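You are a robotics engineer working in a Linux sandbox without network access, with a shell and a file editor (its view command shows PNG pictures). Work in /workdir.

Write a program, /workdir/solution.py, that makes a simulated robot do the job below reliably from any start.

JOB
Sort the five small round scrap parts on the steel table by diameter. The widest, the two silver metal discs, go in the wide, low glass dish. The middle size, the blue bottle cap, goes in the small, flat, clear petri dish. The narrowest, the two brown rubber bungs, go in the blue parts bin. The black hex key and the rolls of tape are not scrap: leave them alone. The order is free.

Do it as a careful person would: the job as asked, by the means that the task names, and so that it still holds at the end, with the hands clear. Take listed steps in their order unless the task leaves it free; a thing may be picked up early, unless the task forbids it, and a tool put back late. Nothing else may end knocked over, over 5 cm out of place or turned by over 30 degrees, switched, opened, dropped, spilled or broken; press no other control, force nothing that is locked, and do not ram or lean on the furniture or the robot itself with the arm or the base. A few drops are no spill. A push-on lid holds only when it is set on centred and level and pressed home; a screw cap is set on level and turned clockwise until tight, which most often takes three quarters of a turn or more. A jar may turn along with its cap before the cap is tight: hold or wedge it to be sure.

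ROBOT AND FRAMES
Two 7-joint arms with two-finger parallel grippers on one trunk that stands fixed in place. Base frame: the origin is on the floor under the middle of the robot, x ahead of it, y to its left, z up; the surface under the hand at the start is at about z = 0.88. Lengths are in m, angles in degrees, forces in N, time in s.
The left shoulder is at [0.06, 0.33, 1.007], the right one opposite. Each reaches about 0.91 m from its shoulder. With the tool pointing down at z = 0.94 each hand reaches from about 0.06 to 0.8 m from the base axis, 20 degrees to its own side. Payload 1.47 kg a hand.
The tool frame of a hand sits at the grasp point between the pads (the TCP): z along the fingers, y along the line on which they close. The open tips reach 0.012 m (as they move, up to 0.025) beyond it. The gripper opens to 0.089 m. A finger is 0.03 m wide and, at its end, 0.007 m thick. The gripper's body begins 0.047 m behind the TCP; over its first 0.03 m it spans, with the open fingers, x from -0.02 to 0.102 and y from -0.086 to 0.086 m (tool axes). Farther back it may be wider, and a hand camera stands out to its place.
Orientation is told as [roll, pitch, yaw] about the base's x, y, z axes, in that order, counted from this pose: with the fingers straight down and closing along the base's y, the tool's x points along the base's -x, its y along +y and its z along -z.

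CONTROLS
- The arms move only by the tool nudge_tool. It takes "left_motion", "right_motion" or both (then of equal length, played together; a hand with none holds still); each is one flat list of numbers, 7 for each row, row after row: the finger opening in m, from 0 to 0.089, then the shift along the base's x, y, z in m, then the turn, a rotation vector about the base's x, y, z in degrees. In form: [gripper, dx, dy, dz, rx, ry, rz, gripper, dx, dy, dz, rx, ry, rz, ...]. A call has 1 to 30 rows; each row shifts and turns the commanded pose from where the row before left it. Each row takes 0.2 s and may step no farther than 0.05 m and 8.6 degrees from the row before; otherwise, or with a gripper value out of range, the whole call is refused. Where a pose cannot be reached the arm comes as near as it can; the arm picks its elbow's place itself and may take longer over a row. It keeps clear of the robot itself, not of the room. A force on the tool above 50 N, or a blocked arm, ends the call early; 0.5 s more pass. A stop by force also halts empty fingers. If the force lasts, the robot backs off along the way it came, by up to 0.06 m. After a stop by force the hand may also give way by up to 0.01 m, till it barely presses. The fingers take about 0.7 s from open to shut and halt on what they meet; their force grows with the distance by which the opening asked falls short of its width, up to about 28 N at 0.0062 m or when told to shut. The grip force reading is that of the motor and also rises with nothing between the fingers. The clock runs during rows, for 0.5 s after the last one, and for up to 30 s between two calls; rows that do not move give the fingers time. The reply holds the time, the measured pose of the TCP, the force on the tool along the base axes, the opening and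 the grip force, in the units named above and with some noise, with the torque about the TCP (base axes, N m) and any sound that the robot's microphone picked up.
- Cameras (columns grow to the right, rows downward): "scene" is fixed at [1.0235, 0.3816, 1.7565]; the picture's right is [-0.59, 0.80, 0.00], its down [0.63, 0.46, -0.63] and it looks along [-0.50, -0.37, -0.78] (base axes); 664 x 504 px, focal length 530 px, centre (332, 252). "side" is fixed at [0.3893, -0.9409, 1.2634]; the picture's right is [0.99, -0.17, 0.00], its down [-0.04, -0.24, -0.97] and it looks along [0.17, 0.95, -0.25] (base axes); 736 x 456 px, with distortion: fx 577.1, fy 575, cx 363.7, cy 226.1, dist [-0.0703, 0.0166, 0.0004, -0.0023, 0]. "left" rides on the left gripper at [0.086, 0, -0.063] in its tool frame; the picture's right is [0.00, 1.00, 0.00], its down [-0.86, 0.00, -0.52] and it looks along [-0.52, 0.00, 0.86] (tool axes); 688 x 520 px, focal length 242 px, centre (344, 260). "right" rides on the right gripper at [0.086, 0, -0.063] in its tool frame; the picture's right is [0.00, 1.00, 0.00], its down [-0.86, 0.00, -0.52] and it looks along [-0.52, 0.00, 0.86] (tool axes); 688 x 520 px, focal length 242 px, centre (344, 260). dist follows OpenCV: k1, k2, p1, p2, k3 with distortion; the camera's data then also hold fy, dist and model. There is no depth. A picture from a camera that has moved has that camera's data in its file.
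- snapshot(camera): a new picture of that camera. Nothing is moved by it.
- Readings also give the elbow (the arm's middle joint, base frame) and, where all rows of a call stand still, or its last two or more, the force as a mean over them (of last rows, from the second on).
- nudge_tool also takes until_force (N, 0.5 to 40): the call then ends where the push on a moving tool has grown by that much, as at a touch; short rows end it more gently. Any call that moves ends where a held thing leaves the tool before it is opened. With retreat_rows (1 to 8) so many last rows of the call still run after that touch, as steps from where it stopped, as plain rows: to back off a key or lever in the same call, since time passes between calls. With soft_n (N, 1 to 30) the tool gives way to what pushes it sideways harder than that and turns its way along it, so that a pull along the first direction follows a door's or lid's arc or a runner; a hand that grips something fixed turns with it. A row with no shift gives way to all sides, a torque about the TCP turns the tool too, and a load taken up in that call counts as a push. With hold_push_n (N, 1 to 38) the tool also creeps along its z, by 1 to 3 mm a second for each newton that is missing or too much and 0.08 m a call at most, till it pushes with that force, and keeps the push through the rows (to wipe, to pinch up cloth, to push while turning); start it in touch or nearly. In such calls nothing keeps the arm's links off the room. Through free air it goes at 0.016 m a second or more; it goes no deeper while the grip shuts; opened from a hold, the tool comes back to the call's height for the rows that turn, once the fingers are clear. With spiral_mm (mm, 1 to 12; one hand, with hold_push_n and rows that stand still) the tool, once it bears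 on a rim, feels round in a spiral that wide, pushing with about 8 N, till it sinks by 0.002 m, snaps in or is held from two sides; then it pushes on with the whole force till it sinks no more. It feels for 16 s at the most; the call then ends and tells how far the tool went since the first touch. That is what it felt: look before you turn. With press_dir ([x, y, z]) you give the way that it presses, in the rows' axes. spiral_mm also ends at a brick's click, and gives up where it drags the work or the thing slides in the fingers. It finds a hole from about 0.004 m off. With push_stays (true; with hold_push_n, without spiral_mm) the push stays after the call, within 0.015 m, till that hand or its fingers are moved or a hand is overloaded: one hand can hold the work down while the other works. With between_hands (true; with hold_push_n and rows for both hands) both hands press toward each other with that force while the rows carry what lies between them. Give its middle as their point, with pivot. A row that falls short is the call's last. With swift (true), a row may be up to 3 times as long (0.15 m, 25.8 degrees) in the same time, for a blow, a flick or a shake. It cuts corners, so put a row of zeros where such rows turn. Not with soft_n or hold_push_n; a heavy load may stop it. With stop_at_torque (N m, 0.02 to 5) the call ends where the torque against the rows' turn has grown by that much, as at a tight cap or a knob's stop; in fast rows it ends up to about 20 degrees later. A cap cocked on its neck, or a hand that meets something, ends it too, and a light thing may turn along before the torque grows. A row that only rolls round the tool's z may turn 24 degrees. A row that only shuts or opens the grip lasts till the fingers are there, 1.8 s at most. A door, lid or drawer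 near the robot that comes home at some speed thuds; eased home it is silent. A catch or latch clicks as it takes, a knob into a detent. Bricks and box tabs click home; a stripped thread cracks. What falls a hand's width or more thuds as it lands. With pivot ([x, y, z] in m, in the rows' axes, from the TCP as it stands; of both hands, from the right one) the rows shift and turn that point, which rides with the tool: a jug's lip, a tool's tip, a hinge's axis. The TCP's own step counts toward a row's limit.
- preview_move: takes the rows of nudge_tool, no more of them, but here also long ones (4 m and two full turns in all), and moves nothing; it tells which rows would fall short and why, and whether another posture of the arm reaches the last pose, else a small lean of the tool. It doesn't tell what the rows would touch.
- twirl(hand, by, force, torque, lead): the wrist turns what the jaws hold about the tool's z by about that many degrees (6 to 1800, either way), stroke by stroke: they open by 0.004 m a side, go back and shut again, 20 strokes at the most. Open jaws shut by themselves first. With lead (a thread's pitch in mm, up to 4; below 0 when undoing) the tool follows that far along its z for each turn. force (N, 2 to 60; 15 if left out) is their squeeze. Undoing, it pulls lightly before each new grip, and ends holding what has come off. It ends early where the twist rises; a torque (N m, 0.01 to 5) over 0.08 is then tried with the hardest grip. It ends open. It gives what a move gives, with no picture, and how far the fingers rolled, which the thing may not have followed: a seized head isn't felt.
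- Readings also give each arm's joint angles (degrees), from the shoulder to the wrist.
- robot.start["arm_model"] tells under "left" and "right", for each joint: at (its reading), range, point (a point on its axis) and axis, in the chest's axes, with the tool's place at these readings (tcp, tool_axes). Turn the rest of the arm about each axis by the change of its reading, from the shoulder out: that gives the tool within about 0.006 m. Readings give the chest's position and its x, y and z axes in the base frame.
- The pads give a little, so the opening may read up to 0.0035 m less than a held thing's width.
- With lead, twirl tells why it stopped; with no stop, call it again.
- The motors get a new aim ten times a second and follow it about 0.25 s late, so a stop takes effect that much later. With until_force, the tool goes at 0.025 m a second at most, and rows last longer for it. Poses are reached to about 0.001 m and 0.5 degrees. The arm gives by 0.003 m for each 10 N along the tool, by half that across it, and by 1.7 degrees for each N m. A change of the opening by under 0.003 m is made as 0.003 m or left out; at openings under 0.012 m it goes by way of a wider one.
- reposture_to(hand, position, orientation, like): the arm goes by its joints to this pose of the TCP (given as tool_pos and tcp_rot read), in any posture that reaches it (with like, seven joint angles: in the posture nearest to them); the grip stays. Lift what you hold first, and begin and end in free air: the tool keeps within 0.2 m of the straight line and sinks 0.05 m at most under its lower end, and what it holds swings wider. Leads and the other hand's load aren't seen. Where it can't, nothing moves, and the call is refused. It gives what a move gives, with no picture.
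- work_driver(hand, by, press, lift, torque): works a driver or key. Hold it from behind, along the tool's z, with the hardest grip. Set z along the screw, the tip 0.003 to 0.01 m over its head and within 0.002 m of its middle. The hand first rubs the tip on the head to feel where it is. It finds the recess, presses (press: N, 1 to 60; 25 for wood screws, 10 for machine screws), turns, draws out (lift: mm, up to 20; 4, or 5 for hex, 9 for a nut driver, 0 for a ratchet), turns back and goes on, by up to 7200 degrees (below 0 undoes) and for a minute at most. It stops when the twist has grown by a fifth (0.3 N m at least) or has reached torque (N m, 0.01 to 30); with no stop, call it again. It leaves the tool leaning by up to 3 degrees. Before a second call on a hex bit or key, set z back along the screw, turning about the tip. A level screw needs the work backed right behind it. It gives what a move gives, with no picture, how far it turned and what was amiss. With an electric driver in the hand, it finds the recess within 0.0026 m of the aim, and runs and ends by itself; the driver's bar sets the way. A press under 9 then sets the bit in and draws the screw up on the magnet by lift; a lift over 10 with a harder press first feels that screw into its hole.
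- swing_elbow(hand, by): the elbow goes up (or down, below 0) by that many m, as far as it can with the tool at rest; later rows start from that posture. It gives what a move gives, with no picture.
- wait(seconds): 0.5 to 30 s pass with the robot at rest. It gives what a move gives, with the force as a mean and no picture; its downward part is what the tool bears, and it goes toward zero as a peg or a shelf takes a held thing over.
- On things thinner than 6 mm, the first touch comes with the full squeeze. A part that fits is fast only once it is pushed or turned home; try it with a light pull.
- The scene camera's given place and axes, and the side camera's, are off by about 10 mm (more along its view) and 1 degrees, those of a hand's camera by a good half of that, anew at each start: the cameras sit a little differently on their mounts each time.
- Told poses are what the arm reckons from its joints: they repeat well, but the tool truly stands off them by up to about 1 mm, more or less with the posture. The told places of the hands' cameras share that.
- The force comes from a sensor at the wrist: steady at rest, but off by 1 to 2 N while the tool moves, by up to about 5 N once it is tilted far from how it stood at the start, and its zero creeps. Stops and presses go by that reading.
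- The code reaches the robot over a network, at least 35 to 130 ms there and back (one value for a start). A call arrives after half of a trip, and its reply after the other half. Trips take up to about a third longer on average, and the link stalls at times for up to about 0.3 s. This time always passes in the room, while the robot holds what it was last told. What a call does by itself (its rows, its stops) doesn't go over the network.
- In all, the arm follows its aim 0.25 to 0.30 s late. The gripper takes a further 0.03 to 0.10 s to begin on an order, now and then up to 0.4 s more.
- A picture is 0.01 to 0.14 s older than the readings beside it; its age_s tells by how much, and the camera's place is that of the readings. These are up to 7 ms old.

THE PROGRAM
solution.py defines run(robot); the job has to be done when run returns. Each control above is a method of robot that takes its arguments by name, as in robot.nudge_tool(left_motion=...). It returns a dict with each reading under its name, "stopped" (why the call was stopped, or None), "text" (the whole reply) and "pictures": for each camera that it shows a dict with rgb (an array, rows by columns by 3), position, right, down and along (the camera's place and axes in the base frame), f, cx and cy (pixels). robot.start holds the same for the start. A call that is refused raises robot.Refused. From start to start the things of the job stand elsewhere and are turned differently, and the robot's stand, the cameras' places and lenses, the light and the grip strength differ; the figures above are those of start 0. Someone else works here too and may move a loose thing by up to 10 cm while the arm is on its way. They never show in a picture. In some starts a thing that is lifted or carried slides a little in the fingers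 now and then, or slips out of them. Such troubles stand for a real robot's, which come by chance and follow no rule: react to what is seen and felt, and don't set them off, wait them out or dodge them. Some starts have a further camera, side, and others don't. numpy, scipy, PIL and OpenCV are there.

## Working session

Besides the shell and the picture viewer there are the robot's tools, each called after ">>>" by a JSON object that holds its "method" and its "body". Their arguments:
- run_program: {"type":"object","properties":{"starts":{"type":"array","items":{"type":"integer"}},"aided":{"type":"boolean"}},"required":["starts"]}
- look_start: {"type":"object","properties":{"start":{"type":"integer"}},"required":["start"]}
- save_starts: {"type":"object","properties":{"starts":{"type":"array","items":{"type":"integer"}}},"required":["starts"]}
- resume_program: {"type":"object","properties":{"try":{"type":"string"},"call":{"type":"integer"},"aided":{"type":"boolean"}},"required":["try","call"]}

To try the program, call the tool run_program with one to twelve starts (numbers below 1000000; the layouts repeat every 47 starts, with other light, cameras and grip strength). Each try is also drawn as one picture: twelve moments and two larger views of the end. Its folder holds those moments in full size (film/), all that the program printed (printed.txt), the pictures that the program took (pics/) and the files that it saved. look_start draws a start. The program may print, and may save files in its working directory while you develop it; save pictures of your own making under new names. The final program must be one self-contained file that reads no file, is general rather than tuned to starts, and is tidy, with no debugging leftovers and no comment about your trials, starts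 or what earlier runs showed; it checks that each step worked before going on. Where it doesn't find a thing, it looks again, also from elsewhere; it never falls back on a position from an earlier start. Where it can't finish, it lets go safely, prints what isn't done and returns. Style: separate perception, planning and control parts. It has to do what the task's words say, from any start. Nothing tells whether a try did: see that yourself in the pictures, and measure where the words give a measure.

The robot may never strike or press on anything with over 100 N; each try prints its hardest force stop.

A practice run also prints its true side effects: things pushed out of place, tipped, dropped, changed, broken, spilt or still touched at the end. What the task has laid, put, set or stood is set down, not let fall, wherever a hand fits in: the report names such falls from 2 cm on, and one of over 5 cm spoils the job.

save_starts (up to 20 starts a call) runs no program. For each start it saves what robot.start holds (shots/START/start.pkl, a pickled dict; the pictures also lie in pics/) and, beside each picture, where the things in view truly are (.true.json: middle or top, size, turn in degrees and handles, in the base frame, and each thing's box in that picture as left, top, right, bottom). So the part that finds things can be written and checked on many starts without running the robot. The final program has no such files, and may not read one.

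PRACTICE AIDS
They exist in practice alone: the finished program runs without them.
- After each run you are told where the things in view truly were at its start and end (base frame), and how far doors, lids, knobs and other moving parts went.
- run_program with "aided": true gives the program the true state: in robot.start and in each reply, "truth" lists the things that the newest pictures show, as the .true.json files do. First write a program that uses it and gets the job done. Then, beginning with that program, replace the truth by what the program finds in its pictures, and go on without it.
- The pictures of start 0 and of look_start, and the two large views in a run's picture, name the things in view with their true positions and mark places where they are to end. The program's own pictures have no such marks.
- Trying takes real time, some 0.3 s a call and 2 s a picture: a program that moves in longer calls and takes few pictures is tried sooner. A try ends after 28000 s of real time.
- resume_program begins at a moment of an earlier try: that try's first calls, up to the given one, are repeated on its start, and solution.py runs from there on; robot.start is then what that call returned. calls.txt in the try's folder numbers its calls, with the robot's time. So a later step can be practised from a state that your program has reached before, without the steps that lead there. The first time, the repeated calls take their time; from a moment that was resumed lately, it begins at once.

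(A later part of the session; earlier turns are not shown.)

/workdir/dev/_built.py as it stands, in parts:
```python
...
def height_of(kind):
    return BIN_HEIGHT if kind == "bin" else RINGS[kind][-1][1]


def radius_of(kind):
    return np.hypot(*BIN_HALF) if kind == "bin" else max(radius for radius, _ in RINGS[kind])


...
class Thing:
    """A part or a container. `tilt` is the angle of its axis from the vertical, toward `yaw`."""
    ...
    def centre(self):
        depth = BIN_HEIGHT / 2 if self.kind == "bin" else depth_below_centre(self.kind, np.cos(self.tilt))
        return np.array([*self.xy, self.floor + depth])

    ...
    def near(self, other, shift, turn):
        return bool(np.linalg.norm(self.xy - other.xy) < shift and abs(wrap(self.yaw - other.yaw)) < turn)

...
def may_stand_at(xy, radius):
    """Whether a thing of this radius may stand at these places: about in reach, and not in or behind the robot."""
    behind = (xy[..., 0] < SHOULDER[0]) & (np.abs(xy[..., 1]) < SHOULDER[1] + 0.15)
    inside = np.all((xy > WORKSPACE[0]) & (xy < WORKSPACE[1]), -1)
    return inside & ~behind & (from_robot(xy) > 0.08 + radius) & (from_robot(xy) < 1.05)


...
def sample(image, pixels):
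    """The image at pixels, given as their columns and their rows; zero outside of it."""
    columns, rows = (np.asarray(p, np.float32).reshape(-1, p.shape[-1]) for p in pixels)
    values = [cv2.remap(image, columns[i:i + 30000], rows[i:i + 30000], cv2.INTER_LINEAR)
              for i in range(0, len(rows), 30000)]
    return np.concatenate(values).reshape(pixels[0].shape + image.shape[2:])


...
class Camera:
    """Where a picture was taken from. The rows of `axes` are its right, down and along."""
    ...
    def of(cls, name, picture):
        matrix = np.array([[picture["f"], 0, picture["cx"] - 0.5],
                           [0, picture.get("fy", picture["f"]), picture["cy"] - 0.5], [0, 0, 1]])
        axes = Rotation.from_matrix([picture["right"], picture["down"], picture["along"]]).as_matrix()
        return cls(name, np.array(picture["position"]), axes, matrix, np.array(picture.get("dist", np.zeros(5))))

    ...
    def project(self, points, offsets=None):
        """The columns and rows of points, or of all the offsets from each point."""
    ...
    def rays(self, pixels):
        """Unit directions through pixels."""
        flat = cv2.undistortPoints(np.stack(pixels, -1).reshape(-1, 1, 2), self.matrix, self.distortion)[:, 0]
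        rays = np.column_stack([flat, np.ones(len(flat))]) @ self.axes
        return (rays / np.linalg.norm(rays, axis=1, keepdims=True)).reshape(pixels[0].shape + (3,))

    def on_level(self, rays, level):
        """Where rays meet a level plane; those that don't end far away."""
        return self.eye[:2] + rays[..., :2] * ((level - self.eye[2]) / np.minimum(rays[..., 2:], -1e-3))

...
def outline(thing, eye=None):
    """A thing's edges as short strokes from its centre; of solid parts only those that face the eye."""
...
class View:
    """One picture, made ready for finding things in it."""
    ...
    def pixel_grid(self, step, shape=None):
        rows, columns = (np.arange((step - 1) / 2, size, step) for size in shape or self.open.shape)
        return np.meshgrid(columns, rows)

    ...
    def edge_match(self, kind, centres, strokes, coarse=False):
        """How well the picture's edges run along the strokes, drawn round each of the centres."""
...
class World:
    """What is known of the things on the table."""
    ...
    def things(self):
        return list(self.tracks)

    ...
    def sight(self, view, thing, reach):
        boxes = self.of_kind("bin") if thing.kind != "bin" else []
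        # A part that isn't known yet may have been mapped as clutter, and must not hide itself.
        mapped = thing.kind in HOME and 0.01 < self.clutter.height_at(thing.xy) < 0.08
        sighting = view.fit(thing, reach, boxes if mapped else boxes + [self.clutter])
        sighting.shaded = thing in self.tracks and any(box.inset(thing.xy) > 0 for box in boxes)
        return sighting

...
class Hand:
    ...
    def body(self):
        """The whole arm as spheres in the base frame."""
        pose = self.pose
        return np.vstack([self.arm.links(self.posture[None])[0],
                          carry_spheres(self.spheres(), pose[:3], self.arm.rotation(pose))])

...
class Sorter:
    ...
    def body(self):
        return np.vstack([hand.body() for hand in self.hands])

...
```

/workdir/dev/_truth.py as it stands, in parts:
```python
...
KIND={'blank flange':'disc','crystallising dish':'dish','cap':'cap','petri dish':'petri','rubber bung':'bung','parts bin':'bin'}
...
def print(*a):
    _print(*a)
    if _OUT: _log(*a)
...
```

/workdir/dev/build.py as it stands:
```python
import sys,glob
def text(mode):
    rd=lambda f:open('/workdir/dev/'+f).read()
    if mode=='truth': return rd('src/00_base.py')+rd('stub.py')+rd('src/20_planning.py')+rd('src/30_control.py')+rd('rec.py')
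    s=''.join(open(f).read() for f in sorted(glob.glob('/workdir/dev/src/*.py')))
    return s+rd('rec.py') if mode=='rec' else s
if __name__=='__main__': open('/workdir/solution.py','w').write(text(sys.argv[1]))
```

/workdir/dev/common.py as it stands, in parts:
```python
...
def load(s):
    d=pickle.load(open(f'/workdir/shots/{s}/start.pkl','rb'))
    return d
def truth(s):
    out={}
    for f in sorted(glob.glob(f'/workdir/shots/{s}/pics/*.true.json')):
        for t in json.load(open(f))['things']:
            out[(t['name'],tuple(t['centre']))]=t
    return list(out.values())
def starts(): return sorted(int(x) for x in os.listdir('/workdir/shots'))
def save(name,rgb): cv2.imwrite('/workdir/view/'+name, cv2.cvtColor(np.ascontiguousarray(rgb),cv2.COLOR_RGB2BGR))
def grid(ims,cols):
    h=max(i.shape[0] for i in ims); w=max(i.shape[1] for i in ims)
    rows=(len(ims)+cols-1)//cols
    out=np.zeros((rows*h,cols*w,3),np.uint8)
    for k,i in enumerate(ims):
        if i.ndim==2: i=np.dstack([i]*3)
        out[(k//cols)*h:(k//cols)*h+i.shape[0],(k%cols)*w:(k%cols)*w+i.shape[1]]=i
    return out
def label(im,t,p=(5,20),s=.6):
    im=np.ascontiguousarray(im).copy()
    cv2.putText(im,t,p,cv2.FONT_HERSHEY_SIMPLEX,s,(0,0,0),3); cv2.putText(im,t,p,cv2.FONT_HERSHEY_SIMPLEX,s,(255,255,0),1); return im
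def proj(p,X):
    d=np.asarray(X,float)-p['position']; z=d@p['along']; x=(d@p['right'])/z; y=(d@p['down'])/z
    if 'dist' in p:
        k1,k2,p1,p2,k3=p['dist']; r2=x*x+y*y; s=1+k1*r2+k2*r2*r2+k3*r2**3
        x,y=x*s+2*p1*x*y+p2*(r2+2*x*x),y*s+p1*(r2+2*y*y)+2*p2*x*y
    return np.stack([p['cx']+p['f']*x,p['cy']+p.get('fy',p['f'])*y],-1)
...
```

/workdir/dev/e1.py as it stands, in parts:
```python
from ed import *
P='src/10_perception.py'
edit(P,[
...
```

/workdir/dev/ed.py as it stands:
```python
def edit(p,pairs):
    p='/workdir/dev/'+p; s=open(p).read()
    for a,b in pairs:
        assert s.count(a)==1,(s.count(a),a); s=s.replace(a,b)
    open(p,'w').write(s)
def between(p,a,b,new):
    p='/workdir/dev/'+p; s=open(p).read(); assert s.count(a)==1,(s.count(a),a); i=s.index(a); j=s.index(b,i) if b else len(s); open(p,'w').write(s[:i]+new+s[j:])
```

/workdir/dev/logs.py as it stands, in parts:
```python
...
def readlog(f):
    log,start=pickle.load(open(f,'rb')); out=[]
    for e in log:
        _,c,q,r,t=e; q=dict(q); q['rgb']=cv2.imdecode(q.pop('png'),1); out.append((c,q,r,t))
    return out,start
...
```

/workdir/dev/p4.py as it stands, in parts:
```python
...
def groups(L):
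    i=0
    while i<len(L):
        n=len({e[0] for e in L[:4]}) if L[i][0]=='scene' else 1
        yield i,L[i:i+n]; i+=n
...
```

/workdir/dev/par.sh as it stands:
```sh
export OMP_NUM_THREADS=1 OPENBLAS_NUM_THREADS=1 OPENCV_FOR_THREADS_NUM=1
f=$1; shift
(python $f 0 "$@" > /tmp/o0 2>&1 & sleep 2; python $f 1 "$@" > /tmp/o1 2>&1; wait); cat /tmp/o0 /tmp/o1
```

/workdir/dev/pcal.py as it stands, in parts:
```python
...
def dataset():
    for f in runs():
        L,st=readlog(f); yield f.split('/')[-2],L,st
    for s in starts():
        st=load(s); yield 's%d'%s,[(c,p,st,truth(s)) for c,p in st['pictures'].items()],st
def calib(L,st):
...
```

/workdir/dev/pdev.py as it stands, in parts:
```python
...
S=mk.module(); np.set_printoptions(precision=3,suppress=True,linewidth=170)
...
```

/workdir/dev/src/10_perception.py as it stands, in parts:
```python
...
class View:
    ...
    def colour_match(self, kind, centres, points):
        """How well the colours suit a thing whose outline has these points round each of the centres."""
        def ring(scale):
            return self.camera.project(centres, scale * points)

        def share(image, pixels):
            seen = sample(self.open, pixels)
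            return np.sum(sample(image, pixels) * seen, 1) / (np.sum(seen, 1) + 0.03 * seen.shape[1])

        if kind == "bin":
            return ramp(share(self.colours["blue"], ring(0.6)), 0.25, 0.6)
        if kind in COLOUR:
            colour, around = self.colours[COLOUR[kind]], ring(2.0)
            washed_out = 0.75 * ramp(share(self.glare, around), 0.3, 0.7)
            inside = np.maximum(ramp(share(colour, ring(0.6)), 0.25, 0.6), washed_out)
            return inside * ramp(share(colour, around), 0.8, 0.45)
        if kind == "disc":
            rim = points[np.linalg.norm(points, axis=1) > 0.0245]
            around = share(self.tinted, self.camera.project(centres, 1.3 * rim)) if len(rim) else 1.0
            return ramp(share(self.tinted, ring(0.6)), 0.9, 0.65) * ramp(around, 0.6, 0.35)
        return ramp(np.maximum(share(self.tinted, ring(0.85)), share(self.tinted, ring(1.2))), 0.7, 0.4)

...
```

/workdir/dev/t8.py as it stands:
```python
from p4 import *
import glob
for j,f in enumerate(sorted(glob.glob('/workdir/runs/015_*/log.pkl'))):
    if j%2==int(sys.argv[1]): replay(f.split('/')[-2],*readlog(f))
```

View /workdir/view/a.png

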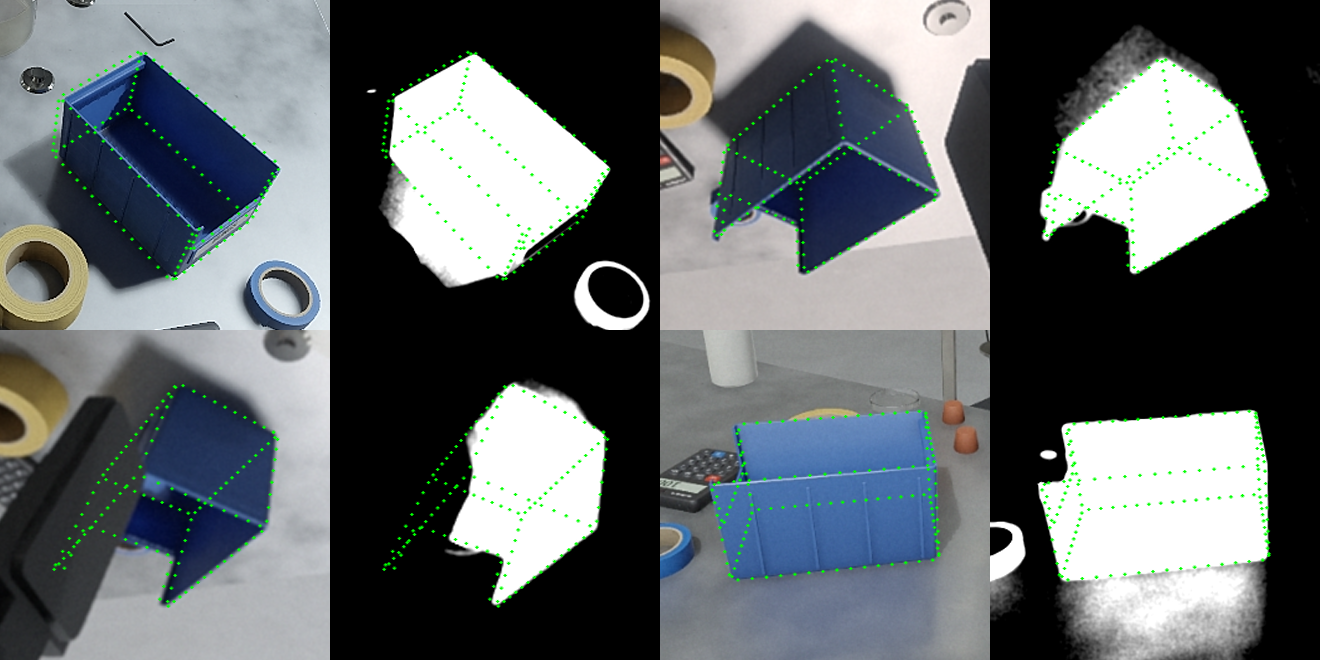

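```bash
cd /workdir/dev; cat pcal.py | head -30; cat mk.py; cat > t17.py <<'E'
from p4 import *
from common import *
import glob
def mk_scan(mode):
    def scan(self,count=3):
        kind='bin'; step,dy,top,wc=mode
        poses=[(y,0.) for y in np.arange(0,np.pi,dy*S.DEG)]
        pixels=self.pixel_grid(step); xy=self.camera.on_level(self.camera.rays(pixels),S.TABLE+S.height_of(kind)/2)
        possible=S.may_stand_at(xy,S.radius_of(kind))&(S.sample(self.colours['blue'],pixels)>.3); xy,found=xy[possible],[]
        if not len(xy): return found
        scores=np.zeros((len(poses),len(xy)))
        for score,pose in zip(scores,poses):
            thing=S.Thing(kind,np.zeros(2),*pose); centres,strokes=np.insert(xy,2,thing.centre[2],1),S.outline(thing)
            px=self.camera.project(centres,strokes[::3].mean(1)); col=np.mean((S.sample(self.colours['blue'],px)-.4)*S.sample(self.open,px),1)
            if not top: score+=col; continue
            best=np.argsort(-col)[:top]
            score[best]=wc*col[best]+self.edge_match(kind,centres[best],strokes,coarse=True)
        best=scores.max(0)
        while len(found)<count and best.max()>.1:
            i=best.argmax(); found.append(S.Thing(kind,xy[i],*poses[scores[:,i].argmax()])); best[np.linalg.norm(xy-xy[i],axis=1)<.05]=0
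        return found
    return scan
MODES=[(6,8,0,1),(6,8,300,1),(6,8,300,.4),(4,6,600,1),(4,6,600,.4),(3,5,1000,.6)]
def cases():
    for s in starts():
        st=load(s); yield 's%d'%s,st['pictures'],st['pictures'],body(st,st),truth(s)
    for f in sorted(glob.glob('/workdir/runs/01[89]_*/log.pkl')):
        L,st=readlog(f); gs=[G for i,G in groups(L) if len(G)>1]; G=gs[1]
        yield f.split('/')[-2],{e[0]:e[1] for e in gs[0]},{e[0]:e[1] for e in G},body(st,G[-1][2]),[t for e in G for t in e[3]]
tot=np.zeros((len(MODES),5)); nv=0
for j,(n,P0,P,B,T) in enumerate(cases()):
    if j%2!=int(sys.argv[1]): continue
    w=S.World(P0); box=[t for t in things(T) if t.kind=='bin']
    if not box: continue
    box=box[0]; views=[S.View(S.Camera.of(k,p),p['rgb'],w.whites[k],B) for k,p in P.items()]
    views=[v for v in views if w.sight(v,box,.035).evidence>0]; nv+=len(views); line=[]
    for m,mode in enumerate(MODES):
        ok=0
        for v in views:
            t0=time.process_time(); c=mk_scan(mode)(v); tot[m,2]+=time.process_time()-t0; hit=False
            for r,t in enumerate(c):
                if np.linalg.norm(t.xy-box.xy)<.09 and abs(np.sin(t.yaw-box.yaw))<.4:
                    yaw=t.yaw+np.pi*(np.cos(t.yaw-box.yaw)<0); s=w.sight(v,S.replace(t,yaw=yaw),.035)
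                    if s.evidence>0 and s.thing.near(box,.05,.07): hit=True; tot[m,3]+=r==0; break
            ok+=hit
        tot[m,0]+=ok; tot[m,1]+=ok==0; tot[m,4]+=ok==1; line.append(ok)
    if min(line)<2 or min(line[1:])<line[0]: print(n,len(views),line,flush=True)
print('views',nv); 
for m,t in zip(MODES,tot): print(m,'hits %d none %d cpu %.1f first %d one %d'%tuple(t))
E
sh par.sh t17.py
```

```text
from pdev import *
from scipy.optimize import least_squares
def dataset():
    for f in runs():
        L,st=readlog(f); yield f.split('/')[-2],L,st
    for s in starts():
        st=load(s); yield 's%d'%s,[(c,p,st,truth(s)) for c,p in st['pictures'].items()],st
def calib(L,st):
    out={}
    for name in set(e[0] for e in L):
        E=[e for e in L if e[0]==name]; W=white(E[0][1]['rgb']); hand=name in S.SIDES
        if not hand: E=E[:2]
        V=[(S.Camera.of(c,p),S.View(S.Camera.of(c,p),p['rgb'],W,body(st,r,T)),things(T)) for c,p,r,T in E]
        cor=np.zeros(6); sig=np.repeat([.005,.009] if hand else [.012,.018],3)
        for reach in ((.025,.008,.004) if hand else (.06,.03,.008)):
            O=[]
            for cam,v,TH in V:
                v.camera=cam.corrected(cor)
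                for th in TH:
                    if np.linalg.norm(v.camera.project(th.centre)-v.camera.matrix[:2,2])>420: continue
                    g,m,sh=v.fit(th,reach,[b for b in TH if b.kind=='bin' and b is not th])
                    if sh>.55 and m>(.75 if th.kind in S.COLOUR else .55):
                        d=v.camera.axes@(g.centre-v.camera.eye); O.append((cam,th.centre,d/np.linalg.norm(d),.3*cam.pixel_size(th.centre)+(.0005 if th.kind in('cap','bung') else .002)))
            def res(c):
                r=[c/sig]
                for cam,X,d,s in O:
                    k=cam.corrected(c); e=k.axes@(X-k.eye); r.append((e-d*np.linalg.norm(e))/s)
                return np.concatenate(r)
            cor=least_squares(res,cor,loss='cauchy' if reach<.02 else 'soft_l1',f_scale=2,x_scale=sig).x
        out[name]=cor; r=res(cor)[6:].reshape(-1,3); out[name+'_q']=(len(O),round(float(np.median(np.linalg.norm(r,axis=1))),2) if len(O) else 9)
import glob,sys,types
def source(skip=()): return ''.join(open(f).read() for f in sorted(glob.glob('/workdir/dev/src/*.py')) if not any(s in f for s in skip))
def module(skip=()):
    open('/workdir/dev/_built.py','w').write(source(skip))
    import importlib,_built; return importlib.reload(_built)
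s14 4 [1, 4, 4, 3, 4, 4]
s20 4 [1, 4, 4, 4, 3, 4]
s22 4 [1, 3, 3, 3, 3, 3]
s24 4 [1, 3, 3, 4, 4, 3]
s26 4 [4, 4, 3, 4, 4, 4]
s28 4 [1, 4, 4, 4, 4, 4]
s34 4 [1, 2, 2, 1, 1, 2]
s40 4 [1, 3, 3, 3, 3, 3]
s42 4 [0, 4, 4, 4, 4, 4]
s48 4 [4, 4, 3, 4, 3, 3]
018_start4145 3 [1, 3, 3, 3, 3, 3]
019_start3495 3 [1, 3, 3, 3, 3, 3]
views 140
(6, 8, 0, 1) hits 77 none 1 cpu 1.8 first 61 one 9
(6, 8, 300, 1) hits 131 none 0 cpu 3.7 first 120 one 0
(6, 8, 300, 0.4) hits 125 none 0 cpu 3.7 first 122 one 0
(4, 6, 600, 1) hits 129 none 0 cpu 8.8 first 123 one 1
(4, 6, 600, 0.4) hits 126 none 0 cpu 8.8 first 120 one 1
(3, 5, 1000, 0.6) hits 128 none 0 cpu 17.3 first 124 one 0
s1 4 [1, 3, 3, 3, 3, 3]
s9 3 [0, 2, 2, 2, 2, 2]
s11 2 [1, 1, 1, 1, 2, 1]
s23 4 [1, 4, 4, 4, 4, 4]
s29 4 [1, 4, 4, 4, 4, 4]
s31 4 [1, 4, 4, 4, 4, 4]
s39 4 [1, 4, 4, 4, 3, 3]
018_start235057 3 [1, 2, 2, 2, 2, 2]
018_start36539 4 [1, 3, 3, 3, 3, 3]
018_start518 3 [1, 3, 3, 3, 3, 3]
views 137
(6, 8, 0, 1) hits 76 none 1 cpu 1.7 first 62 one 9
(6, 8, 300, 1) hits 124 none 0 cpu 3.7 first 119 one 1
(6, 8, 300, 0.4) hits 121 none 0 cpu 3.7 first 114 one 1
(4, 6, 600, 1) hits 128 none 0 cpu 8.8 first 122 one 1
(4, 6, 600, 0.4) hits 123 none 0 cpu 8.8 first 115 one 0
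(3, 5, 1000, 0.6) hits 126 none 0 cpu 17.1 first 118 one 1
```

```bash
cd /workdir/dev; python - <<'E'
from ed import *
edit('src/10_perception.py',[
('''            if kind == "bin":
                pixels = self.camera.project(centres, strokes[::3].mean(1))
                score += np.mean((sample(self.colours["blue"], pixels) - 0.4) * sample(self.open, pixels), 1)
''','''            if kind == "bin":   # its shadow and its mirror image in the steel look blue too, but have no sharp edges
                pixels = self.camera.project(centres, strokes[::3].mean(1))
                cover = np.mean((sample(self.colours["blue"], pixels) - 0.4) * sample(self.open, pixels), 1)
                best = np.argsort(-cover)[:300]
                score[best] = cover[best] + self.edge_match(kind, centres[best], strokes, coarse=True)
''')])
E
sh par.sh p4.py s | sort -V | awk '{print}' | grep -v "|$" ; echo; cat /tmp/o0 /tmp/o1 | wc -l
```

```text
s17 t8 overview 7 | close | 0:MISS disc[0.721 0.227]
s19 t7 overview 8 | close | 0:MISS disc[0.651 0.156]
s49 t8 overview 9 | close | 0:MISS disc[0.686 0.191]

52
```

```bash
cd /workdir/dev; sed -i "s#/workdir/runs/015_\*/log.pkl#/workdir/runs/01[689]_*/log.pkl#" t8.py; sh par.sh t8.py > /tmp/t8.out 2>&1; sed 's/overview.*| close[^|]*|//' /tmp/t8.out | awk 'NF>2' | cut -c1-260; wc -l /tmp/t8.out
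```

```text
016_start51 t32  17:UNCONF bung
016_start55 t23  17:UNCONF bung 28:UNCONF bung
016_start68 t26  17:UNCONF cap
018_start4938 t26  0:MISS disc[0.65  0.227]
019_start1390 t22  12:UNCONF disc
019_start3495 t21  19:UNCONF disc 20:UNCONF disc
016_start54 t16  22:TILT bung 0 23:TILT bung 0
016_start61 t22  21:UNCONF disc
016_start98 t25  17:UNCONF bung
018_start235057 t26  25:FALSE bung[0.605 0.023] 25:FALSE petri[ 0.515 -0.178] 25:FALSE bin[ 0.818 -0.143] 25:FALSE dish[0.491 0.11 ] 25:FALSE cap[ 0.516 -0.178] 25:FALSE disc[0.488 0.151] 25:FALSE disc[0.512 0.084] 31:FALSE petri[ 0.515 -0.178] 31:FALSE bin[ 0
019_start47923 t23  0:MISS disc[0.685 0.121]
36 /tmp/t8.out
```

```bash
cd /workdir/dev; python - <<'E'
from p4 import *
L,st=readlog('/workdir/runs/018_start235057/log.pkl')
for i in (24,25,26,27,28): print(i,L[i][0],[(t['name'][:8],np.round(t['foot_top_z'][0],3)) for t in L[i][3] if t['name'] in KIND])
E
python build.py clean; awk 'length>120' /workdir/solution.py | wc -l; md5sum /workdir/solution.py; diff solution_v020.py /workdir/solution.py
```

```text
24 right []
25 scene []
26 right []
27 left []
28 side []
0
723260929dd333ae0d08dd5285cd5bd3  /workdir/solution.py
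516c516
<             if kind == "bin":
---
>             if kind == "bin":   # its shadow and its mirror image in the steel look blue too, but have no sharp edges
518c518,520
<                 score += np.mean((sample(self.colours["blue"], pixels) - 0.4) * sample(self.open, pixels), 1)
---
>                 cover = np.mean((sample(self.colours["blue"], pixels) - 0.4) * sample(self.open, pixels), 1)
>                 best = np.argsort(-cover)[:300]
>                 score[best] = cover[best] + self.edge_match(kind, centres[best], strokes, coarse=True)
```

>>> {"method": "run_program", "body": {"starts": [42]}}

```text
start 42: the program ran to its end; ended at 199 s after 106 calls; force stops 0; side effects: none; picture: runs/022_start42/film.png
truly, at the start (base frame, m): blank flange middle [0.615, 0.262, 0.89], turned -45.0 degrees; crystallising dish middle [0.456, 0.145, 0.922], turned -45.0 degrees; blank flange middle [0.588, 0.043, 0.89], turned -156.0 degrees; cap middle [0.417, -0.049, 0.893], turned -45.0 degrees; petri dish middle [0.473, -0.353, 0.887], turned -103.0 degrees; rubber bung middle [0.513, -0.142, 0.895], turned -155.0 degrees; parts bin middle [0.783, -0.102, 0.942], turned 51.0 degrees; rubber bung middle [0.452, -0.228, 0.895], turned 164.0 degrees; lab wipes box middle [0.439, 0.433, 1.051], turned -56.0 degrees
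truly, at the end (base frame, m): blank flange middle [0.446, 0.194, 0.894], turned -56.0 degrees; crystallising dish middle [0.456, 0.145, 0.922], turned -45.0 degrees; blank flange middle [0.472, 0.121, 0.894], turned -152.0 degrees; cap middle [0.474, -0.353, 0.897], turned -95.0 degrees; petri dish middle [0.474, -0.353, 0.887], turned -103.0 degrees; rubber bung middle [0.795, -0.144, 0.899], turned 32.0 degrees; parts bin middle [0.783, -0.102, 0.942], turned 51.0 degrees; rubber bung middle [0.83, -0.095, 0.899], turned -142.0 degrees; grey spray bottle trigger middle [0.517, 0.585, 1.135], turned to -0.0 degrees (shut 0.0, open 20.0); lab wipes box middle [0.439, 0.433, 1.051], turned -56.0 degrees
truly, parts that move: grey spray bottle trigger turns from 0 (shut) to 20 (open) degrees: -0 at the start, -0 to -0 on the way, -0 at the end; yellow spray bottle trigger turns from 0 (shut) to 20 (open) degrees: -0 at the start, -0 to -0 on the way, -0 at the end
All five parts are sorted.
```

>>> {"method": "run_program", "body": {"starts": [100192,211536,323068,434224,545286,656442,767551,878754,989816,47044,94045,141046]}}

```text
start 100192: the program ran to its end; ended at 249 s after 134 calls; force stops 0; side effects: none; picture: runs/023_start100192/film.png
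truly, at the start (base frame, m): blank flange middle [0.651, 0.156, 0.89], turned -45.0 degrees; crystallising dish middle [0.491, 0.038, 0.922], turned -45.0 degrees; blank flange middle [0.894, 0.025, 0.89], turned -27.0 degrees; cap middle [0.453, -0.156, 0.893], turned -45.0 degrees; petri dish middle [0.489, -0.274, 0.887], turned -106.0 degrees; rubber bung middle [0.586, -0.343, 0.895], turned 126.0 degrees; parts bin middle [0.76, -0.151, 0.942], turned -134.0 degrees; rubber bung middle [0.472, -0.409, 0.895], turned 101.0 degrees; lab wipes box middle [0.475, 0.327, 1.051], turned -56.0 degrees
truly, at the end (base frame, m): blank flange middle [0.462, 0.045, 0.894], turned -66.0 degrees; crystallising dish middle [0.491, 0.038, 0.922], turned -45.0 degrees; blank flange middle [0.539, 0.05, 0.894], turned 1.0 degrees; cap middle [0.491, -0.275, 0.897], turned -48.0 degrees; petri dish middle [0.49, -0.275, 0.887], turned -106.0 degrees; rubber bung middle [0.827, -0.167, 0.899], turned 176.0 degrees; parts bin middle [0.76, -0.151, 0.942], turned -134.0 degrees; rubber bung middle [0.752, -0.154, 0.899], turned -23.0 degrees; grey spray bottle trigger middle [0.553, 0.478, 1.135], turned to -0.0 degrees (shut 0.0, open 20.0); lab wipes box middle [0.475, 0.327, 1.051], turned -56.0 degrees
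truly, parts that move: grey spray bottle trigger turns from 0 (shut) to 20 (open) degrees: -0 at the start, -0 to -0 on the way, -0 at the end; yellow spray bottle trigger turns from 0 (shut) to 20 (open) degrees: -0 at the start, -0 to -0 on the way, -0 at the end
Trouble: the fingers closed to 0 mm on the disc.
All five parts are sorted.

start 211536: the program ran to its end; ended at 218 s after 110 calls; force stops 0; side effects: none; picture: runs/023_start211536/film.png
truly, at the start (base frame, m): blank flange middle [0.65, 0.227, 0.89], turned -45.0 degrees; crystallising dish middle [0.433, 0.145, 0.922], turned -134.0 degrees; blank flange middle [0.865, 0.18, 0.89], turned -54.0 degrees; cap middle [0.453, -0.085, 0.893], turned -45.0 degrees; petri dish middle [0.518, -0.418, 0.887], turned 47.0 degrees; rubber bung middle [0.489, -0.025, 0.895], turned 59.0 degrees; parts bin middle [0.826, -0.138, 0.942], turned -17.0 degrees; rubber bung middle [0.576, -0.346, 0.895], turned 36.0 degrees; lab wipes box middle [0.474, 0.398, 1.051], turned -56.0 degrees
truly, at the end (base frame, m): blank flange middle [0.442, 0.183, 0.894], turned -107.0 degrees; crystallising dish middle [0.433, 0.145, 0.922], turned -134.0 degrees; blank flange middle [0.454, 0.103, 0.894], turned -110.0 degrees; cap middle [0.52, -0.419, 0.897], turned -88.0 degrees; petri dish middle [0.519, -0.418, 0.887], turned 47.0 degrees; rubber bung middle [0.827, -0.179, 0.899], turned 174.0 degrees; parts bin middle [0.826, -0.138, 0.942], turned -17.0 degrees; rubber bung middle [0.882, -0.102, 0.899], turned 19.0 degrees; grey spray bottle trigger middle [0.552, 0.549, 1.135], turned to -0.0 degrees (shut 0.0, open 20.0); lab wipes box middle [0.474, 0.398, 1.051], turned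 -56.0 degrees
truly, parts that move: grey spray bottle trigger turns from 0 (shut) to 20 (open) degrees: -0 at the start, -0 to -0 on the way, -0 at the end; yellow spray bottle trigger turns from 0 (shut) to 20 (open) degrees: -0 at the start, -0 to -0 on the way, -0 at the end
All five parts are sorted.

start 323068: the program ran to its end; ended at 293 s after 146 calls; force stops 0; side effects: none; picture: runs/023_start323068/film.png
truly, at the start (base frame, m): blank flange middle [0.721, 0.226, 0.89], turned -45.0 degrees; crystallising dish middle [0.562, 0.109, 0.922], turned -45.0 degrees; blank flange middle [0.793, 0.167, 0.89], turned -132.0 degrees; cap middle [0.523, -0.085, 0.893], turned -45.0 degrees; petri dish middle [0.543, -0.209, 0.887], turned -1.0 degrees; rubber bung middle [0.649, -0.13, 0.895], turned -172.0 degrees; parts bin middle [0.856, -0.067, 0.942], turned 55.0 degrees; rubber bung middle [0.61, -0.492, 0.895], turned 40.0 degrees; grey spray bottle trigger middle [0.623, 0.549, 1.135], turned to -0.0 degrees (shut 0.0, open 20.0); lab wipes box middle [0.545, 0.398, 1.051], turned -56.0 degrees; grey spray bottle middle [0.607, 0.573, 1.035], turned -55.0 degrees
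truly, at the end (base frame, m): blank flange middle [0.566, 0.15, 0.894], turned -52.0 degrees; crystallising dish middle [0.562, 0.109, 0.922], turned -45.0 degrees; blank flange middle [0.575, 0.081, 0.894], turned 178.0 degrees; cap middle [0.545, -0.21, 0.897], turned -55.0 degrees; petri dish middle [0.543, -0.21, 0.887], turned -1.0 degrees; rubber bung middle [0.906, -0.067, 0.899], turned -99.0 degrees; parts bin middle [0.855, -0.065, 0.942], turned 56.0 degrees; rubber bung middle [0.867, -0.077, 0.899], turned -83.0 degrees; lab wipes box middle [0.545, 0.398, 1.051], turned -56.0 degrees; grey spray bottle trigger middle [0.623, 0.549, 1.135], turned to -0.0 degrees (shut 0.0, open 20.0)
truly, parts that move: grey spray bottle trigger turns from 0 (shut) to 20 (open) degrees: -0 at the start, -0 to -0 on the way, -0 at the end; yellow spray bottle trigger turns from 0 (shut) to 20 (open) degrees: -0 at the start, -0 to -0 on the way, -0 at the end
Trouble: the disc slipped out of the fingers.
All five parts are sorted.

start 434224: the program ran to its end; ended at 244 s after 128 calls; force stops 0; side effects: none; picture: runs/023_start434224/film.png
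truly, at the start (base frame, m): blank flange middle [0.651, 0.297, 0.89], turned -45.0 degrees; crystallising dish middle [0.414, 0.23, 0.922], turned 136.0 degrees; blank flange middle [0.665, 0.17, 0.89], turned -45.0 degrees; cap middle [0.453, -0.014, 0.893], turned -45.0 degrees; petri dish middle [0.502, -0.194, 0.887], turned 25.0 degrees; rubber bung middle [0.515, -0.042, 0.895], turned -135.0 degrees; parts bin middle [0.889, 0.036, 0.942], turned -57.0 degrees; rubber bung middle [0.491, -0.325, 0.895], turned 121.0 degrees; lab wipes box middle [0.475, 0.468, 1.051], turned -56.0 degrees; yellow spray bottle trigger middle [0.673, -0.647, 1.185], turned to -0.0 degrees (shut 0.0, open 20.0); masking tape roll middle [0.7, -0.255, 0.904], turned -45.0 degrees; yellow spray bottle middle [0.644, -0.642, 1.06], turned -10.0 degrees
truly, at the end (base frame, m): blank flange middle [0.407, 0.256, 0.894], turned -70.0 degrees; crystallising dish middle [0.414, 0.23, 0.922], turned 136.0 degrees; blank flange middle [0.422, 0.191, 0.894], turned -89.0 degrees; cap middle [0.503, -0.193, 0.897], turned -52.0 degrees; petri dish middle [0.502, -0.194, 0.887], turned 25.0 degrees; rubber bung middle [0.934, 0.035, 0.899], turned -130.0 degrees; parts bin middle [0.886, 0.037, 0.942], turned -58.0 degrees; rubber bung middle [0.884, 0.059, 0.899], turned 157.0 degrees; lab wipes box middle [0.475, 0.468, 1.051], turned -56.0 degrees; grey spray bottle trigger middle [0.553, 0.62, 1.135], turned to -0.0 degrees (shut 0.0, open 20.0)
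truly, parts that move: yellow spray bottle trigger turns from 0 (shut) to 20 (open) degrees: -0 at the start, -0 to -0 on the way, -0 at the end; grey spray bottle trigger turns from 0 (shut) to 20 (open) degrees: -0 at the start, -0 to -0 on the way, -0 at the end
All five parts are sorted.

start 545286: the program ran to its end; ended at 202 s after 99 calls; force stops 0; side effects: none; picture: runs/023_start545286/film.png
truly, at the start (base frame, m): blank flange middle [0.65, 0.227, 0.89], turned -45.0 degrees; crystallising dish middle [0.491, 0.109, 0.922], turned -45.0 degrees; blank flange middle [0.682, 0.079, 0.89], turned 117.0 degrees; cap middle [0.453, -0.085, 0.893], turned -45.0 degrees; petri dish middle [0.475, -0.264, 0.887], turned -112.0 degrees; rubber bung middle [0.381, 0.002, 0.895], turned -78.0 degrees; parts bin middle [0.823, -0.039, 0.942], turned -131.0 degrees; rubber bung middle [0.79, -0.265, 0.895], turned 4.0 degrees; grey spray bottle trigger middle [0.552, 0.549, 1.135], turned to -0.0 degrees (shut 0.0, open 20.0); lab wipes box middle [0.474, 0.398, 1.051], turned -56.0 degrees; grey spray bottle middle [0.536, 0.573, 1.035], turned -55.0 degrees
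truly, at the end (base frame, m): blank flange middle [0.445, 0.101, 0.894], turned 47.0 degrees; crystallising dish middle [0.491, 0.109, 0.922], turned -45.0 degrees; blank flange middle [0.493, 0.148, 0.894], turned 73.0 degrees; cap middle [0.477, -0.264, 0.897], turned -51.0 degrees; petri dish middle [0.476, -0.265, 0.887], turned -112.0 degrees; rubber bung middle [0.854, -0.045, 0.899], turned -88.0 degrees; parts bin middle [0.823, -0.039, 0.942], turned -131.0 degrees; rubber bung middle [0.821, -0.019, 0.899], turned -167.0 degrees; grey spray bottle trigger middle [0.552, 0.549, 1.135], turned to -0.0 degrees (shut 0.0, open 20.0); lab wipes box middle [0.474, 0.398, 1.051], turned -56.0 degrees
truly, parts that move: grey spray bottle trigger turns from 0 (shut) to 20 (open) degrees: -0 at the start, -0 to -0 on the way, -0 at the end
All five parts are sorted.

start 656442: the program ran to its end; ended at 206 s after 103 calls; force stops 0; side effects: none; picture: runs/023_start656442/film.png
truly, at the start (base frame, m): blank flange middle [0.77, -0.15, 0.89], turned -90.0 degrees; crystallising dish middle [0.535, -0.07, 0.922], turned 87.0 degrees; blank flange middle [0.604, -0.258, 0.89], turned 151.0 degrees; cap middle [0.41, -0.23, 0.893], turned -90.0 degrees; petri dish middle [0.237, -0.471, 0.887], turned -11.0 degrees; rubber bung middle [0.612, -0.394, 0.895], turned -53.0 degrees; parts bin middle [0.815, -0.5, 0.942], turned 145.0 degrees; rubber bung middle [0.289, -0.34, 0.895], turned -79.0 degrees
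truly, at the end (base frame, m): blank flange middle [0.551, -0.025, 0.894], turned -19.0 degrees; crystallising dish middle [0.535, -0.07, 0.922], turned 87.0 degrees; blank flange middle [0.569, -0.09, 0.894], turned 110.0 degrees; cap middle [0.238, -0.472, 0.897], turned -97.0 degrees; petri dish middle [0.239, -0.472, 0.887], turned -11.0 degrees; rubber bung middle [0.859, -0.516, 0.899], turned -91.0 degrees; parts bin middle [0.815, -0.5, 0.942], turned 145.0 degrees; rubber bung middle [0.84, -0.455, 0.899], turned 55.0 degrees
truly, parts that move: yellow spray bottle trigger turns from 0 (shut) to 20 (open) degrees: -0 at the start, -0 to -0 on the way, -0 at the end; grey spray bottle trigger turns from 0 (shut) to 20 (open) degrees: -0 at the start, -0 to -0 on the way, -0 at the end
All five parts are sorted.

start 767551: the program ran to its end; ended at 288 s after 131 calls; force stops 0; side effects: none; picture: runs/023_start767551/film.png
truly, at the start (base frame, m): blank flange middle [0.65, 0.297, 0.89], turned -45.0 degrees; crystallising dish middle [0.476, 0.195, 0.922], turned -46.0 degrees; blank flange middle [0.678, 0.206, 0.89], turned -49.0 degrees; cap middle [0.453, -0.014, 0.893], turned -45.0 degrees; petri dish middle [0.53, -0.115, 0.887], turned -112.0 degrees; rubber bung middle [0.666, -0.038, 0.895], turned 174.0 degrees; parts bin middle [0.898, 0.077, 0.942], turned 166.0 degrees; rubber bung middle [0.646, -0.403, 0.895], turned 29.0 degrees
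truly, at the end (base frame, m): blank flange middle [0.441, 0.181, 0.894], turned 4.0 degrees; crystallising dish middle [0.476, 0.195, 0.922], turned -46.0 degrees; blank flange middle [0.483, 0.233, 0.894], turned -107.0 degrees; cap middle [0.531, -0.116, 0.897], turned -64.0 degrees; petri dish middle [0.53, -0.115, 0.887], turned -112.0 degrees; rubber bung middle [0.932, 0.129, 0.899], turned -154.0 degrees; parts bin middle [0.895, 0.081, 0.942], turned 167.0 degrees; rubber bung middle [0.883, 0.152, 0.899], turned -147.0 degrees; lab wipes box middle [0.474, 0.469, 1.051], turned -56.0 degrees; grey spray bottle trigger middle [0.552, 0.62, 1.135], turned to -0.0 degrees (shut 0.0, open 20.0); yellow spray bottle trigger middle [0.673, -0.647, 1.185], turned to -0.0 degrees (shut 0.0, open 20.0)
truly, parts that move: grey spray bottle trigger turns from 0 (shut) to 20 (open) degrees: -0 at the start, -0 to -0 on the way, -0 at the end; yellow spray bottle trigger turns from 0 (shut) to 20 (open) degrees: -0 at the start, -0 to -0 on the way, -0 at the end
All five parts are sorted.

start 878754: the program ran to its end; ended at 213 s after 110 calls; force stops 0; side effects: none; picture: runs/023_start878754/film.png
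truly, at the start (base frame, m): blank flange middle [0.615, 0.262, 0.89], turned -45.0 degrees; crystallising dish middle [0.456, 0.145, 0.922], turned -45.0 degrees; blank flange middle [0.588, 0.043, 0.89], turned -156.0 degrees; cap middle [0.417, -0.049, 0.893], turned -45.0 degrees; petri dish middle [0.473, -0.353, 0.887], turned -103.0 degrees; rubber bung middle [0.513, -0.142, 0.895], turned -155.0 degrees; parts bin middle [0.783, -0.102, 0.942], turned 51.0 degrees; rubber bung middle [0.452, -0.228, 0.895], turned 164.0 degrees; lab wipes box middle [0.439, 0.433, 1.051], turned -56.0 degrees
truly, at the end (base frame, m): blank flange middle [0.468, 0.176, 0.894], turned -122.0 degrees; crystallising dish middle [0.456, 0.145, 0.922], turned -45.0 degrees; blank flange middle [0.458, 0.109, 0.894], turned 178.0 degrees; cap middle [0.475, -0.354, 0.897], turned -87.0 degrees; petri dish middle [0.474, -0.353, 0.887], turned -103.0 degrees; rubber bung middle [0.8, -0.137, 0.899], turned 35.0 degrees; parts bin middle [0.783, -0.102, 0.942], turned 51.0 degrees; rubber bung middle [0.831, -0.089, 0.899], turned -128.0 degrees; grey spray bottle trigger middle [0.517, 0.585, 1.135], turned to -0.0 degrees (shut 0.0, open 20.0); lab wipes box middle [0.439, 0.433, 1.051], turned -56.0 degrees
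truly, parts that move: grey spray bottle trigger turns from 0 (shut) to 20 (open) degrees: -0 at the start, -0 to -0 on the way, -0 at the end; yellow spray bottle trigger turns from 0 (shut) to 20 (open) degrees: -0 at the start, -0 to -0 on the way, -0 at the end
All five parts are sorted.

start 989816: the program ran to its end; ended at 209 s after 108 calls; force stops 0; side effects: none; picture: runs/023_start989816/film.png
truly, at the start (base frame, m): blank flange middle [0.651, 0.226, 0.89], turned -45.0 degrees; crystallising dish middle [0.55, 0.088, 0.922], turned 137.0 degrees; blank flange middle [0.825, 0.228, 0.89], turned -23.0 degrees; cap middle [0.453, -0.085, 0.893], turned -45.0 degrees; petri dish middle [0.545, -0.196, 0.887], turned 37.0 degrees; rubber bung middle [0.436, -0.176, 0.895], turned 177.0 degrees; parts bin middle [0.717, -0.035, 0.942], turned -41.0 degrees; rubber bung middle [0.685, -0.462, 0.895], turned -138.0 degrees; lab wipes box middle [0.475, 0.398, 1.051], turned -56.0 degrees
truly, at the end (base frame, m): blank flange middle [0.555, 0.124, 0.894], turned -127.0 degrees; crystallising dish middle [0.55, 0.088, 0.922], turned 137.0 degrees; blank flange middle [0.575, 0.054, 0.894], turned -102.0 degrees; cap middle [0.546, -0.196, 0.897], turned -46.0 degrees; petri dish middle [0.546, -0.196, 0.887], turned 37.0 degrees; rubber bung middle [0.752, -0.048, 0.899], turned 116.0 degrees; parts bin middle [0.717, -0.035, 0.942], turned -41.0 degrees; rubber bung middle [0.685, -0.037, 0.899], turned 33.0 degrees; grey spray bottle trigger middle [0.553, 0.549, 1.135], turned to -0.0 degrees (shut 0.0, open 20.0); lab wipes box middle [0.475, 0.398, 1.051], turned -56.0 degrees
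truly, parts that move: grey spray bottle trigger turns from 0 (shut) to 20 (open) degrees: -0 at the start, -0 to -0 on the way, -0 at the end; yellow spray bottle trigger turns from 0 (shut) to 20 (open) degrees: -0 at the start, -0 to -0 on the way, -0 at the end
All five parts are sorted.

start 47044: the program ran to its end; ended at 244 s after 128 calls; force stops 0; side effects: none; picture: runs/023_start47044/film.png
truly, at the start (base frame, m): blank flange middle [0.721, 0.227, 0.89], turned -45.0 degrees; crystallising dish middle [0.562, 0.109, 0.922], turned -45.0 degrees; blank flange middle [0.781, 0.142, 0.89], turned -105.0 degrees; cap middle [0.523, -0.085, 0.893], turned -45.0 degrees; petri dish middle [0.563, -0.246, 0.887], turned 67.0 degrees; rubber bung middle [0.711, -0.188, 0.895], turned -81.0 degrees; parts bin middle [0.91, -0.071, 0.942], turned -77.0 degrees; rubber bung middle [0.658, -0.439, 0.895], turned -4.0 degrees; lab wipes box middle [0.545, 0.398, 1.051], turned -56.0 degrees
truly, at the end (base frame, m): blank flange middle [0.547, 0.139, 0.894], turned -19.0 degrees; crystallising dish middle [0.562, 0.109, 0.922], turned -45.0 degrees; blank flange middle [0.573, 0.066, 0.894], turned -151.0 degrees; cap middle [0.564, -0.247, 0.897], turned -63.0 degrees; petri dish middle [0.564, -0.246, 0.887], turned 67.0 degrees; parts bin middle [0.906, -0.072, 0.942], turned -76.0 degrees; rubber bung middle [0.911, -0.106, 0.899], turned -65.0 degrees; lab wipes box middle [0.545, 0.398, 1.051], turned -56.0 degrees; grey spray bottle trigger middle [0.623, 0.549, 1.135], turned to -0.0 degrees (shut 0.0, open 20.0)
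truly, parts that move: grey spray bottle trigger turns from 0 (shut) to 20 (open) degrees: -0 at the start, -0 to -0 on the way, -0 at the end; yellow spray bottle trigger turns from 0 (shut) to 20 (open) degrees: -0 at the start, -0 to -0 on the way, -0 at the end
All five parts are sorted.

start 94045: the program ran to its end; ended at 236 s after 115 calls; force stops 0; side effects: none; picture: runs/023_start94045/film.png
truly, at the start (base frame, m): blank flange middle [0.615, 0.262, 0.89], turned -45.0 degrees; crystallising dish middle [0.456, 0.145, 0.922], turned -45.0 degrees; blank flange middle [0.788, 0.146, 0.89], turned -148.0 degrees; cap middle [0.417, -0.049, 0.893], turned -45.0 degrees; petri dish middle [0.441, -0.17, 0.887], turned -50.0 degrees; rubber bung middle [0.516, -0.035, 0.895], turned -45.0 degrees; parts bin middle [0.657, 0.0, 0.942], turned 53.0 degrees; rubber bung middle [0.463, -0.368, 0.895], turned -36.0 degrees; lab wipes box middle [0.439, 0.433, 1.051], turned -56.0 degrees
truly, at the end (base frame, m): blank flange middle [0.427, 0.167, 0.894], turned -34.0 degrees; crystallising dish middle [0.456, 0.145, 0.922], turned -45.0 degrees; blank flange middle [0.469, 0.101, 0.894], turned 167.0 degrees; cap middle [0.441, -0.169, 0.897], turned -60.0 degrees; petri dish middle [0.441, -0.17, 0.887], turned -50.0 degrees; rubber bung middle [0.664, -0.026, 0.899], turned 160.0 degrees; parts bin middle [0.657, 0.0, 0.942], turned 53.0 degrees; rubber bung middle [0.67, 0.029, 0.899], turned -6.0 degrees; grey spray bottle trigger middle [0.517, 0.585, 1.135], turned to -0.0 degrees (shut 0.0, open 20.0); lab wipes box middle [0.439, 0.433, 1.051], turned -56.0 degrees
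truly, parts that move: grey spray bottle trigger turns from 0 (shut) to 20 (open) degrees: -0 at the start, -0 to -0 on the way, -0 at the end
Trouble: the left arm has no free way there.
All five parts are sorted.

start 141046: the program ran to its end; ended at 290 s after 146 calls; force stops 0; side effects: none; picture: runs/023_start141046/film.png
truly, at the start (base frame, m): blank flange middle [0.65, 0.227, 0.89], turned -45.0 degrees; crystallising dish middle [0.439, 0.12, 0.922], turned -38.0 degrees; blank flange middle [0.584, 0.013, 0.89], turned 124.0 degrees; cap middle [0.453, -0.085, 0.893], turned -45.0 degrees; petri dish middle [0.501, -0.224, 0.887], turned -54.0 degrees; rubber bung middle [0.629, -0.219, 0.895], turned -143.0 degrees; parts bin middle [0.841, -0.06, 0.942], turned -147.0 degrees; rubber bung middle [0.586, -0.493, 0.895], turned 43.0 degrees; lab wipes box middle [0.474, 0.398, 1.051], turned -56.0 degrees
truly, at the end (base frame, m): blank flange middle [0.423, 0.156, 0.894], turned -59.0 degrees; crystallising dish middle [0.439, 0.12, 0.922], turned -38.0 degrees; blank flange middle [0.427, 0.086, 0.894], turned 55.0 degrees; cap middle [0.502, -0.226, 0.897], turned -50.0 degrees; petri dish middle [0.502, -0.224, 0.887], turned -54.0 degrees; rubber bung middle [0.902, -0.119, 0.899], turned -158.0 degrees; parts bin middle [0.842, -0.06, 0.942], turned -146.0 degrees; rubber bung middle [0.875, -0.044, 0.899], turned 75.0 degrees; grey spray bottle trigger middle [0.552, 0.549, 1.135], turned to -0.0 degrees (shut 0.0, open 20.0); lab wipes box middle [0.471, 0.402, 1.051], turned -58.0 degrees
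truly, parts that move: grey spray bottle trigger turns from 0 (shut) to 20 (open) degrees: -0 at the start, -0 to -0 on the way, -0 at the end; yellow spray bottle trigger turns from 0 (shut) to 20 (open) degrees: -0 at the start, -0 to -0 on the way, -0 at the end
Trouble: the disc isn't where it was.
All five parts are sorted.
```

```bash
cd /workdir/runs; ls 023_start47044/pics/*.png | tail -12 | xargs -n1 basename | tr '\n' ' '; echo; python - <<'E'
import sys; sys.path.insert(0,'/workdir/dev')
from common import *
fs=sorted(glob.glob('/workdir/runs/023_start47044/pics/*.png'))[-8:]
ims=[]
for f in fs:
    p=json.load(open(f[:-4]+'.json')); p={k:np.array(v) if isinstance(v,list) else v for k,v in p.items()}
    im=cv2.imread(f)[...,::-1]; u,v=proj(p,[.88,-.07,.93]); h=int(p['f']*.2/np.linalg.norm(p['position']-[.88,-.07,.93]))
    c=cv2.getRectSubPix(np.ascontiguousarray(im),(2*h,2*h),(float(u),float(v))); c=(255*(cv2.resize(c,(300,300))/255.)**.7).astype(np.uint8)
    ims.append(label(c,os.path.basename(f)))
save('a.png',grid(ims,4))
E
```

```text
120_right.png 128_right.png 135_right.png 140_right.png 148_scene.png 149_right.png 150_left.png 151_side.png 153_scene.png 154_right.png 155_left.png 156_side.png 
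```

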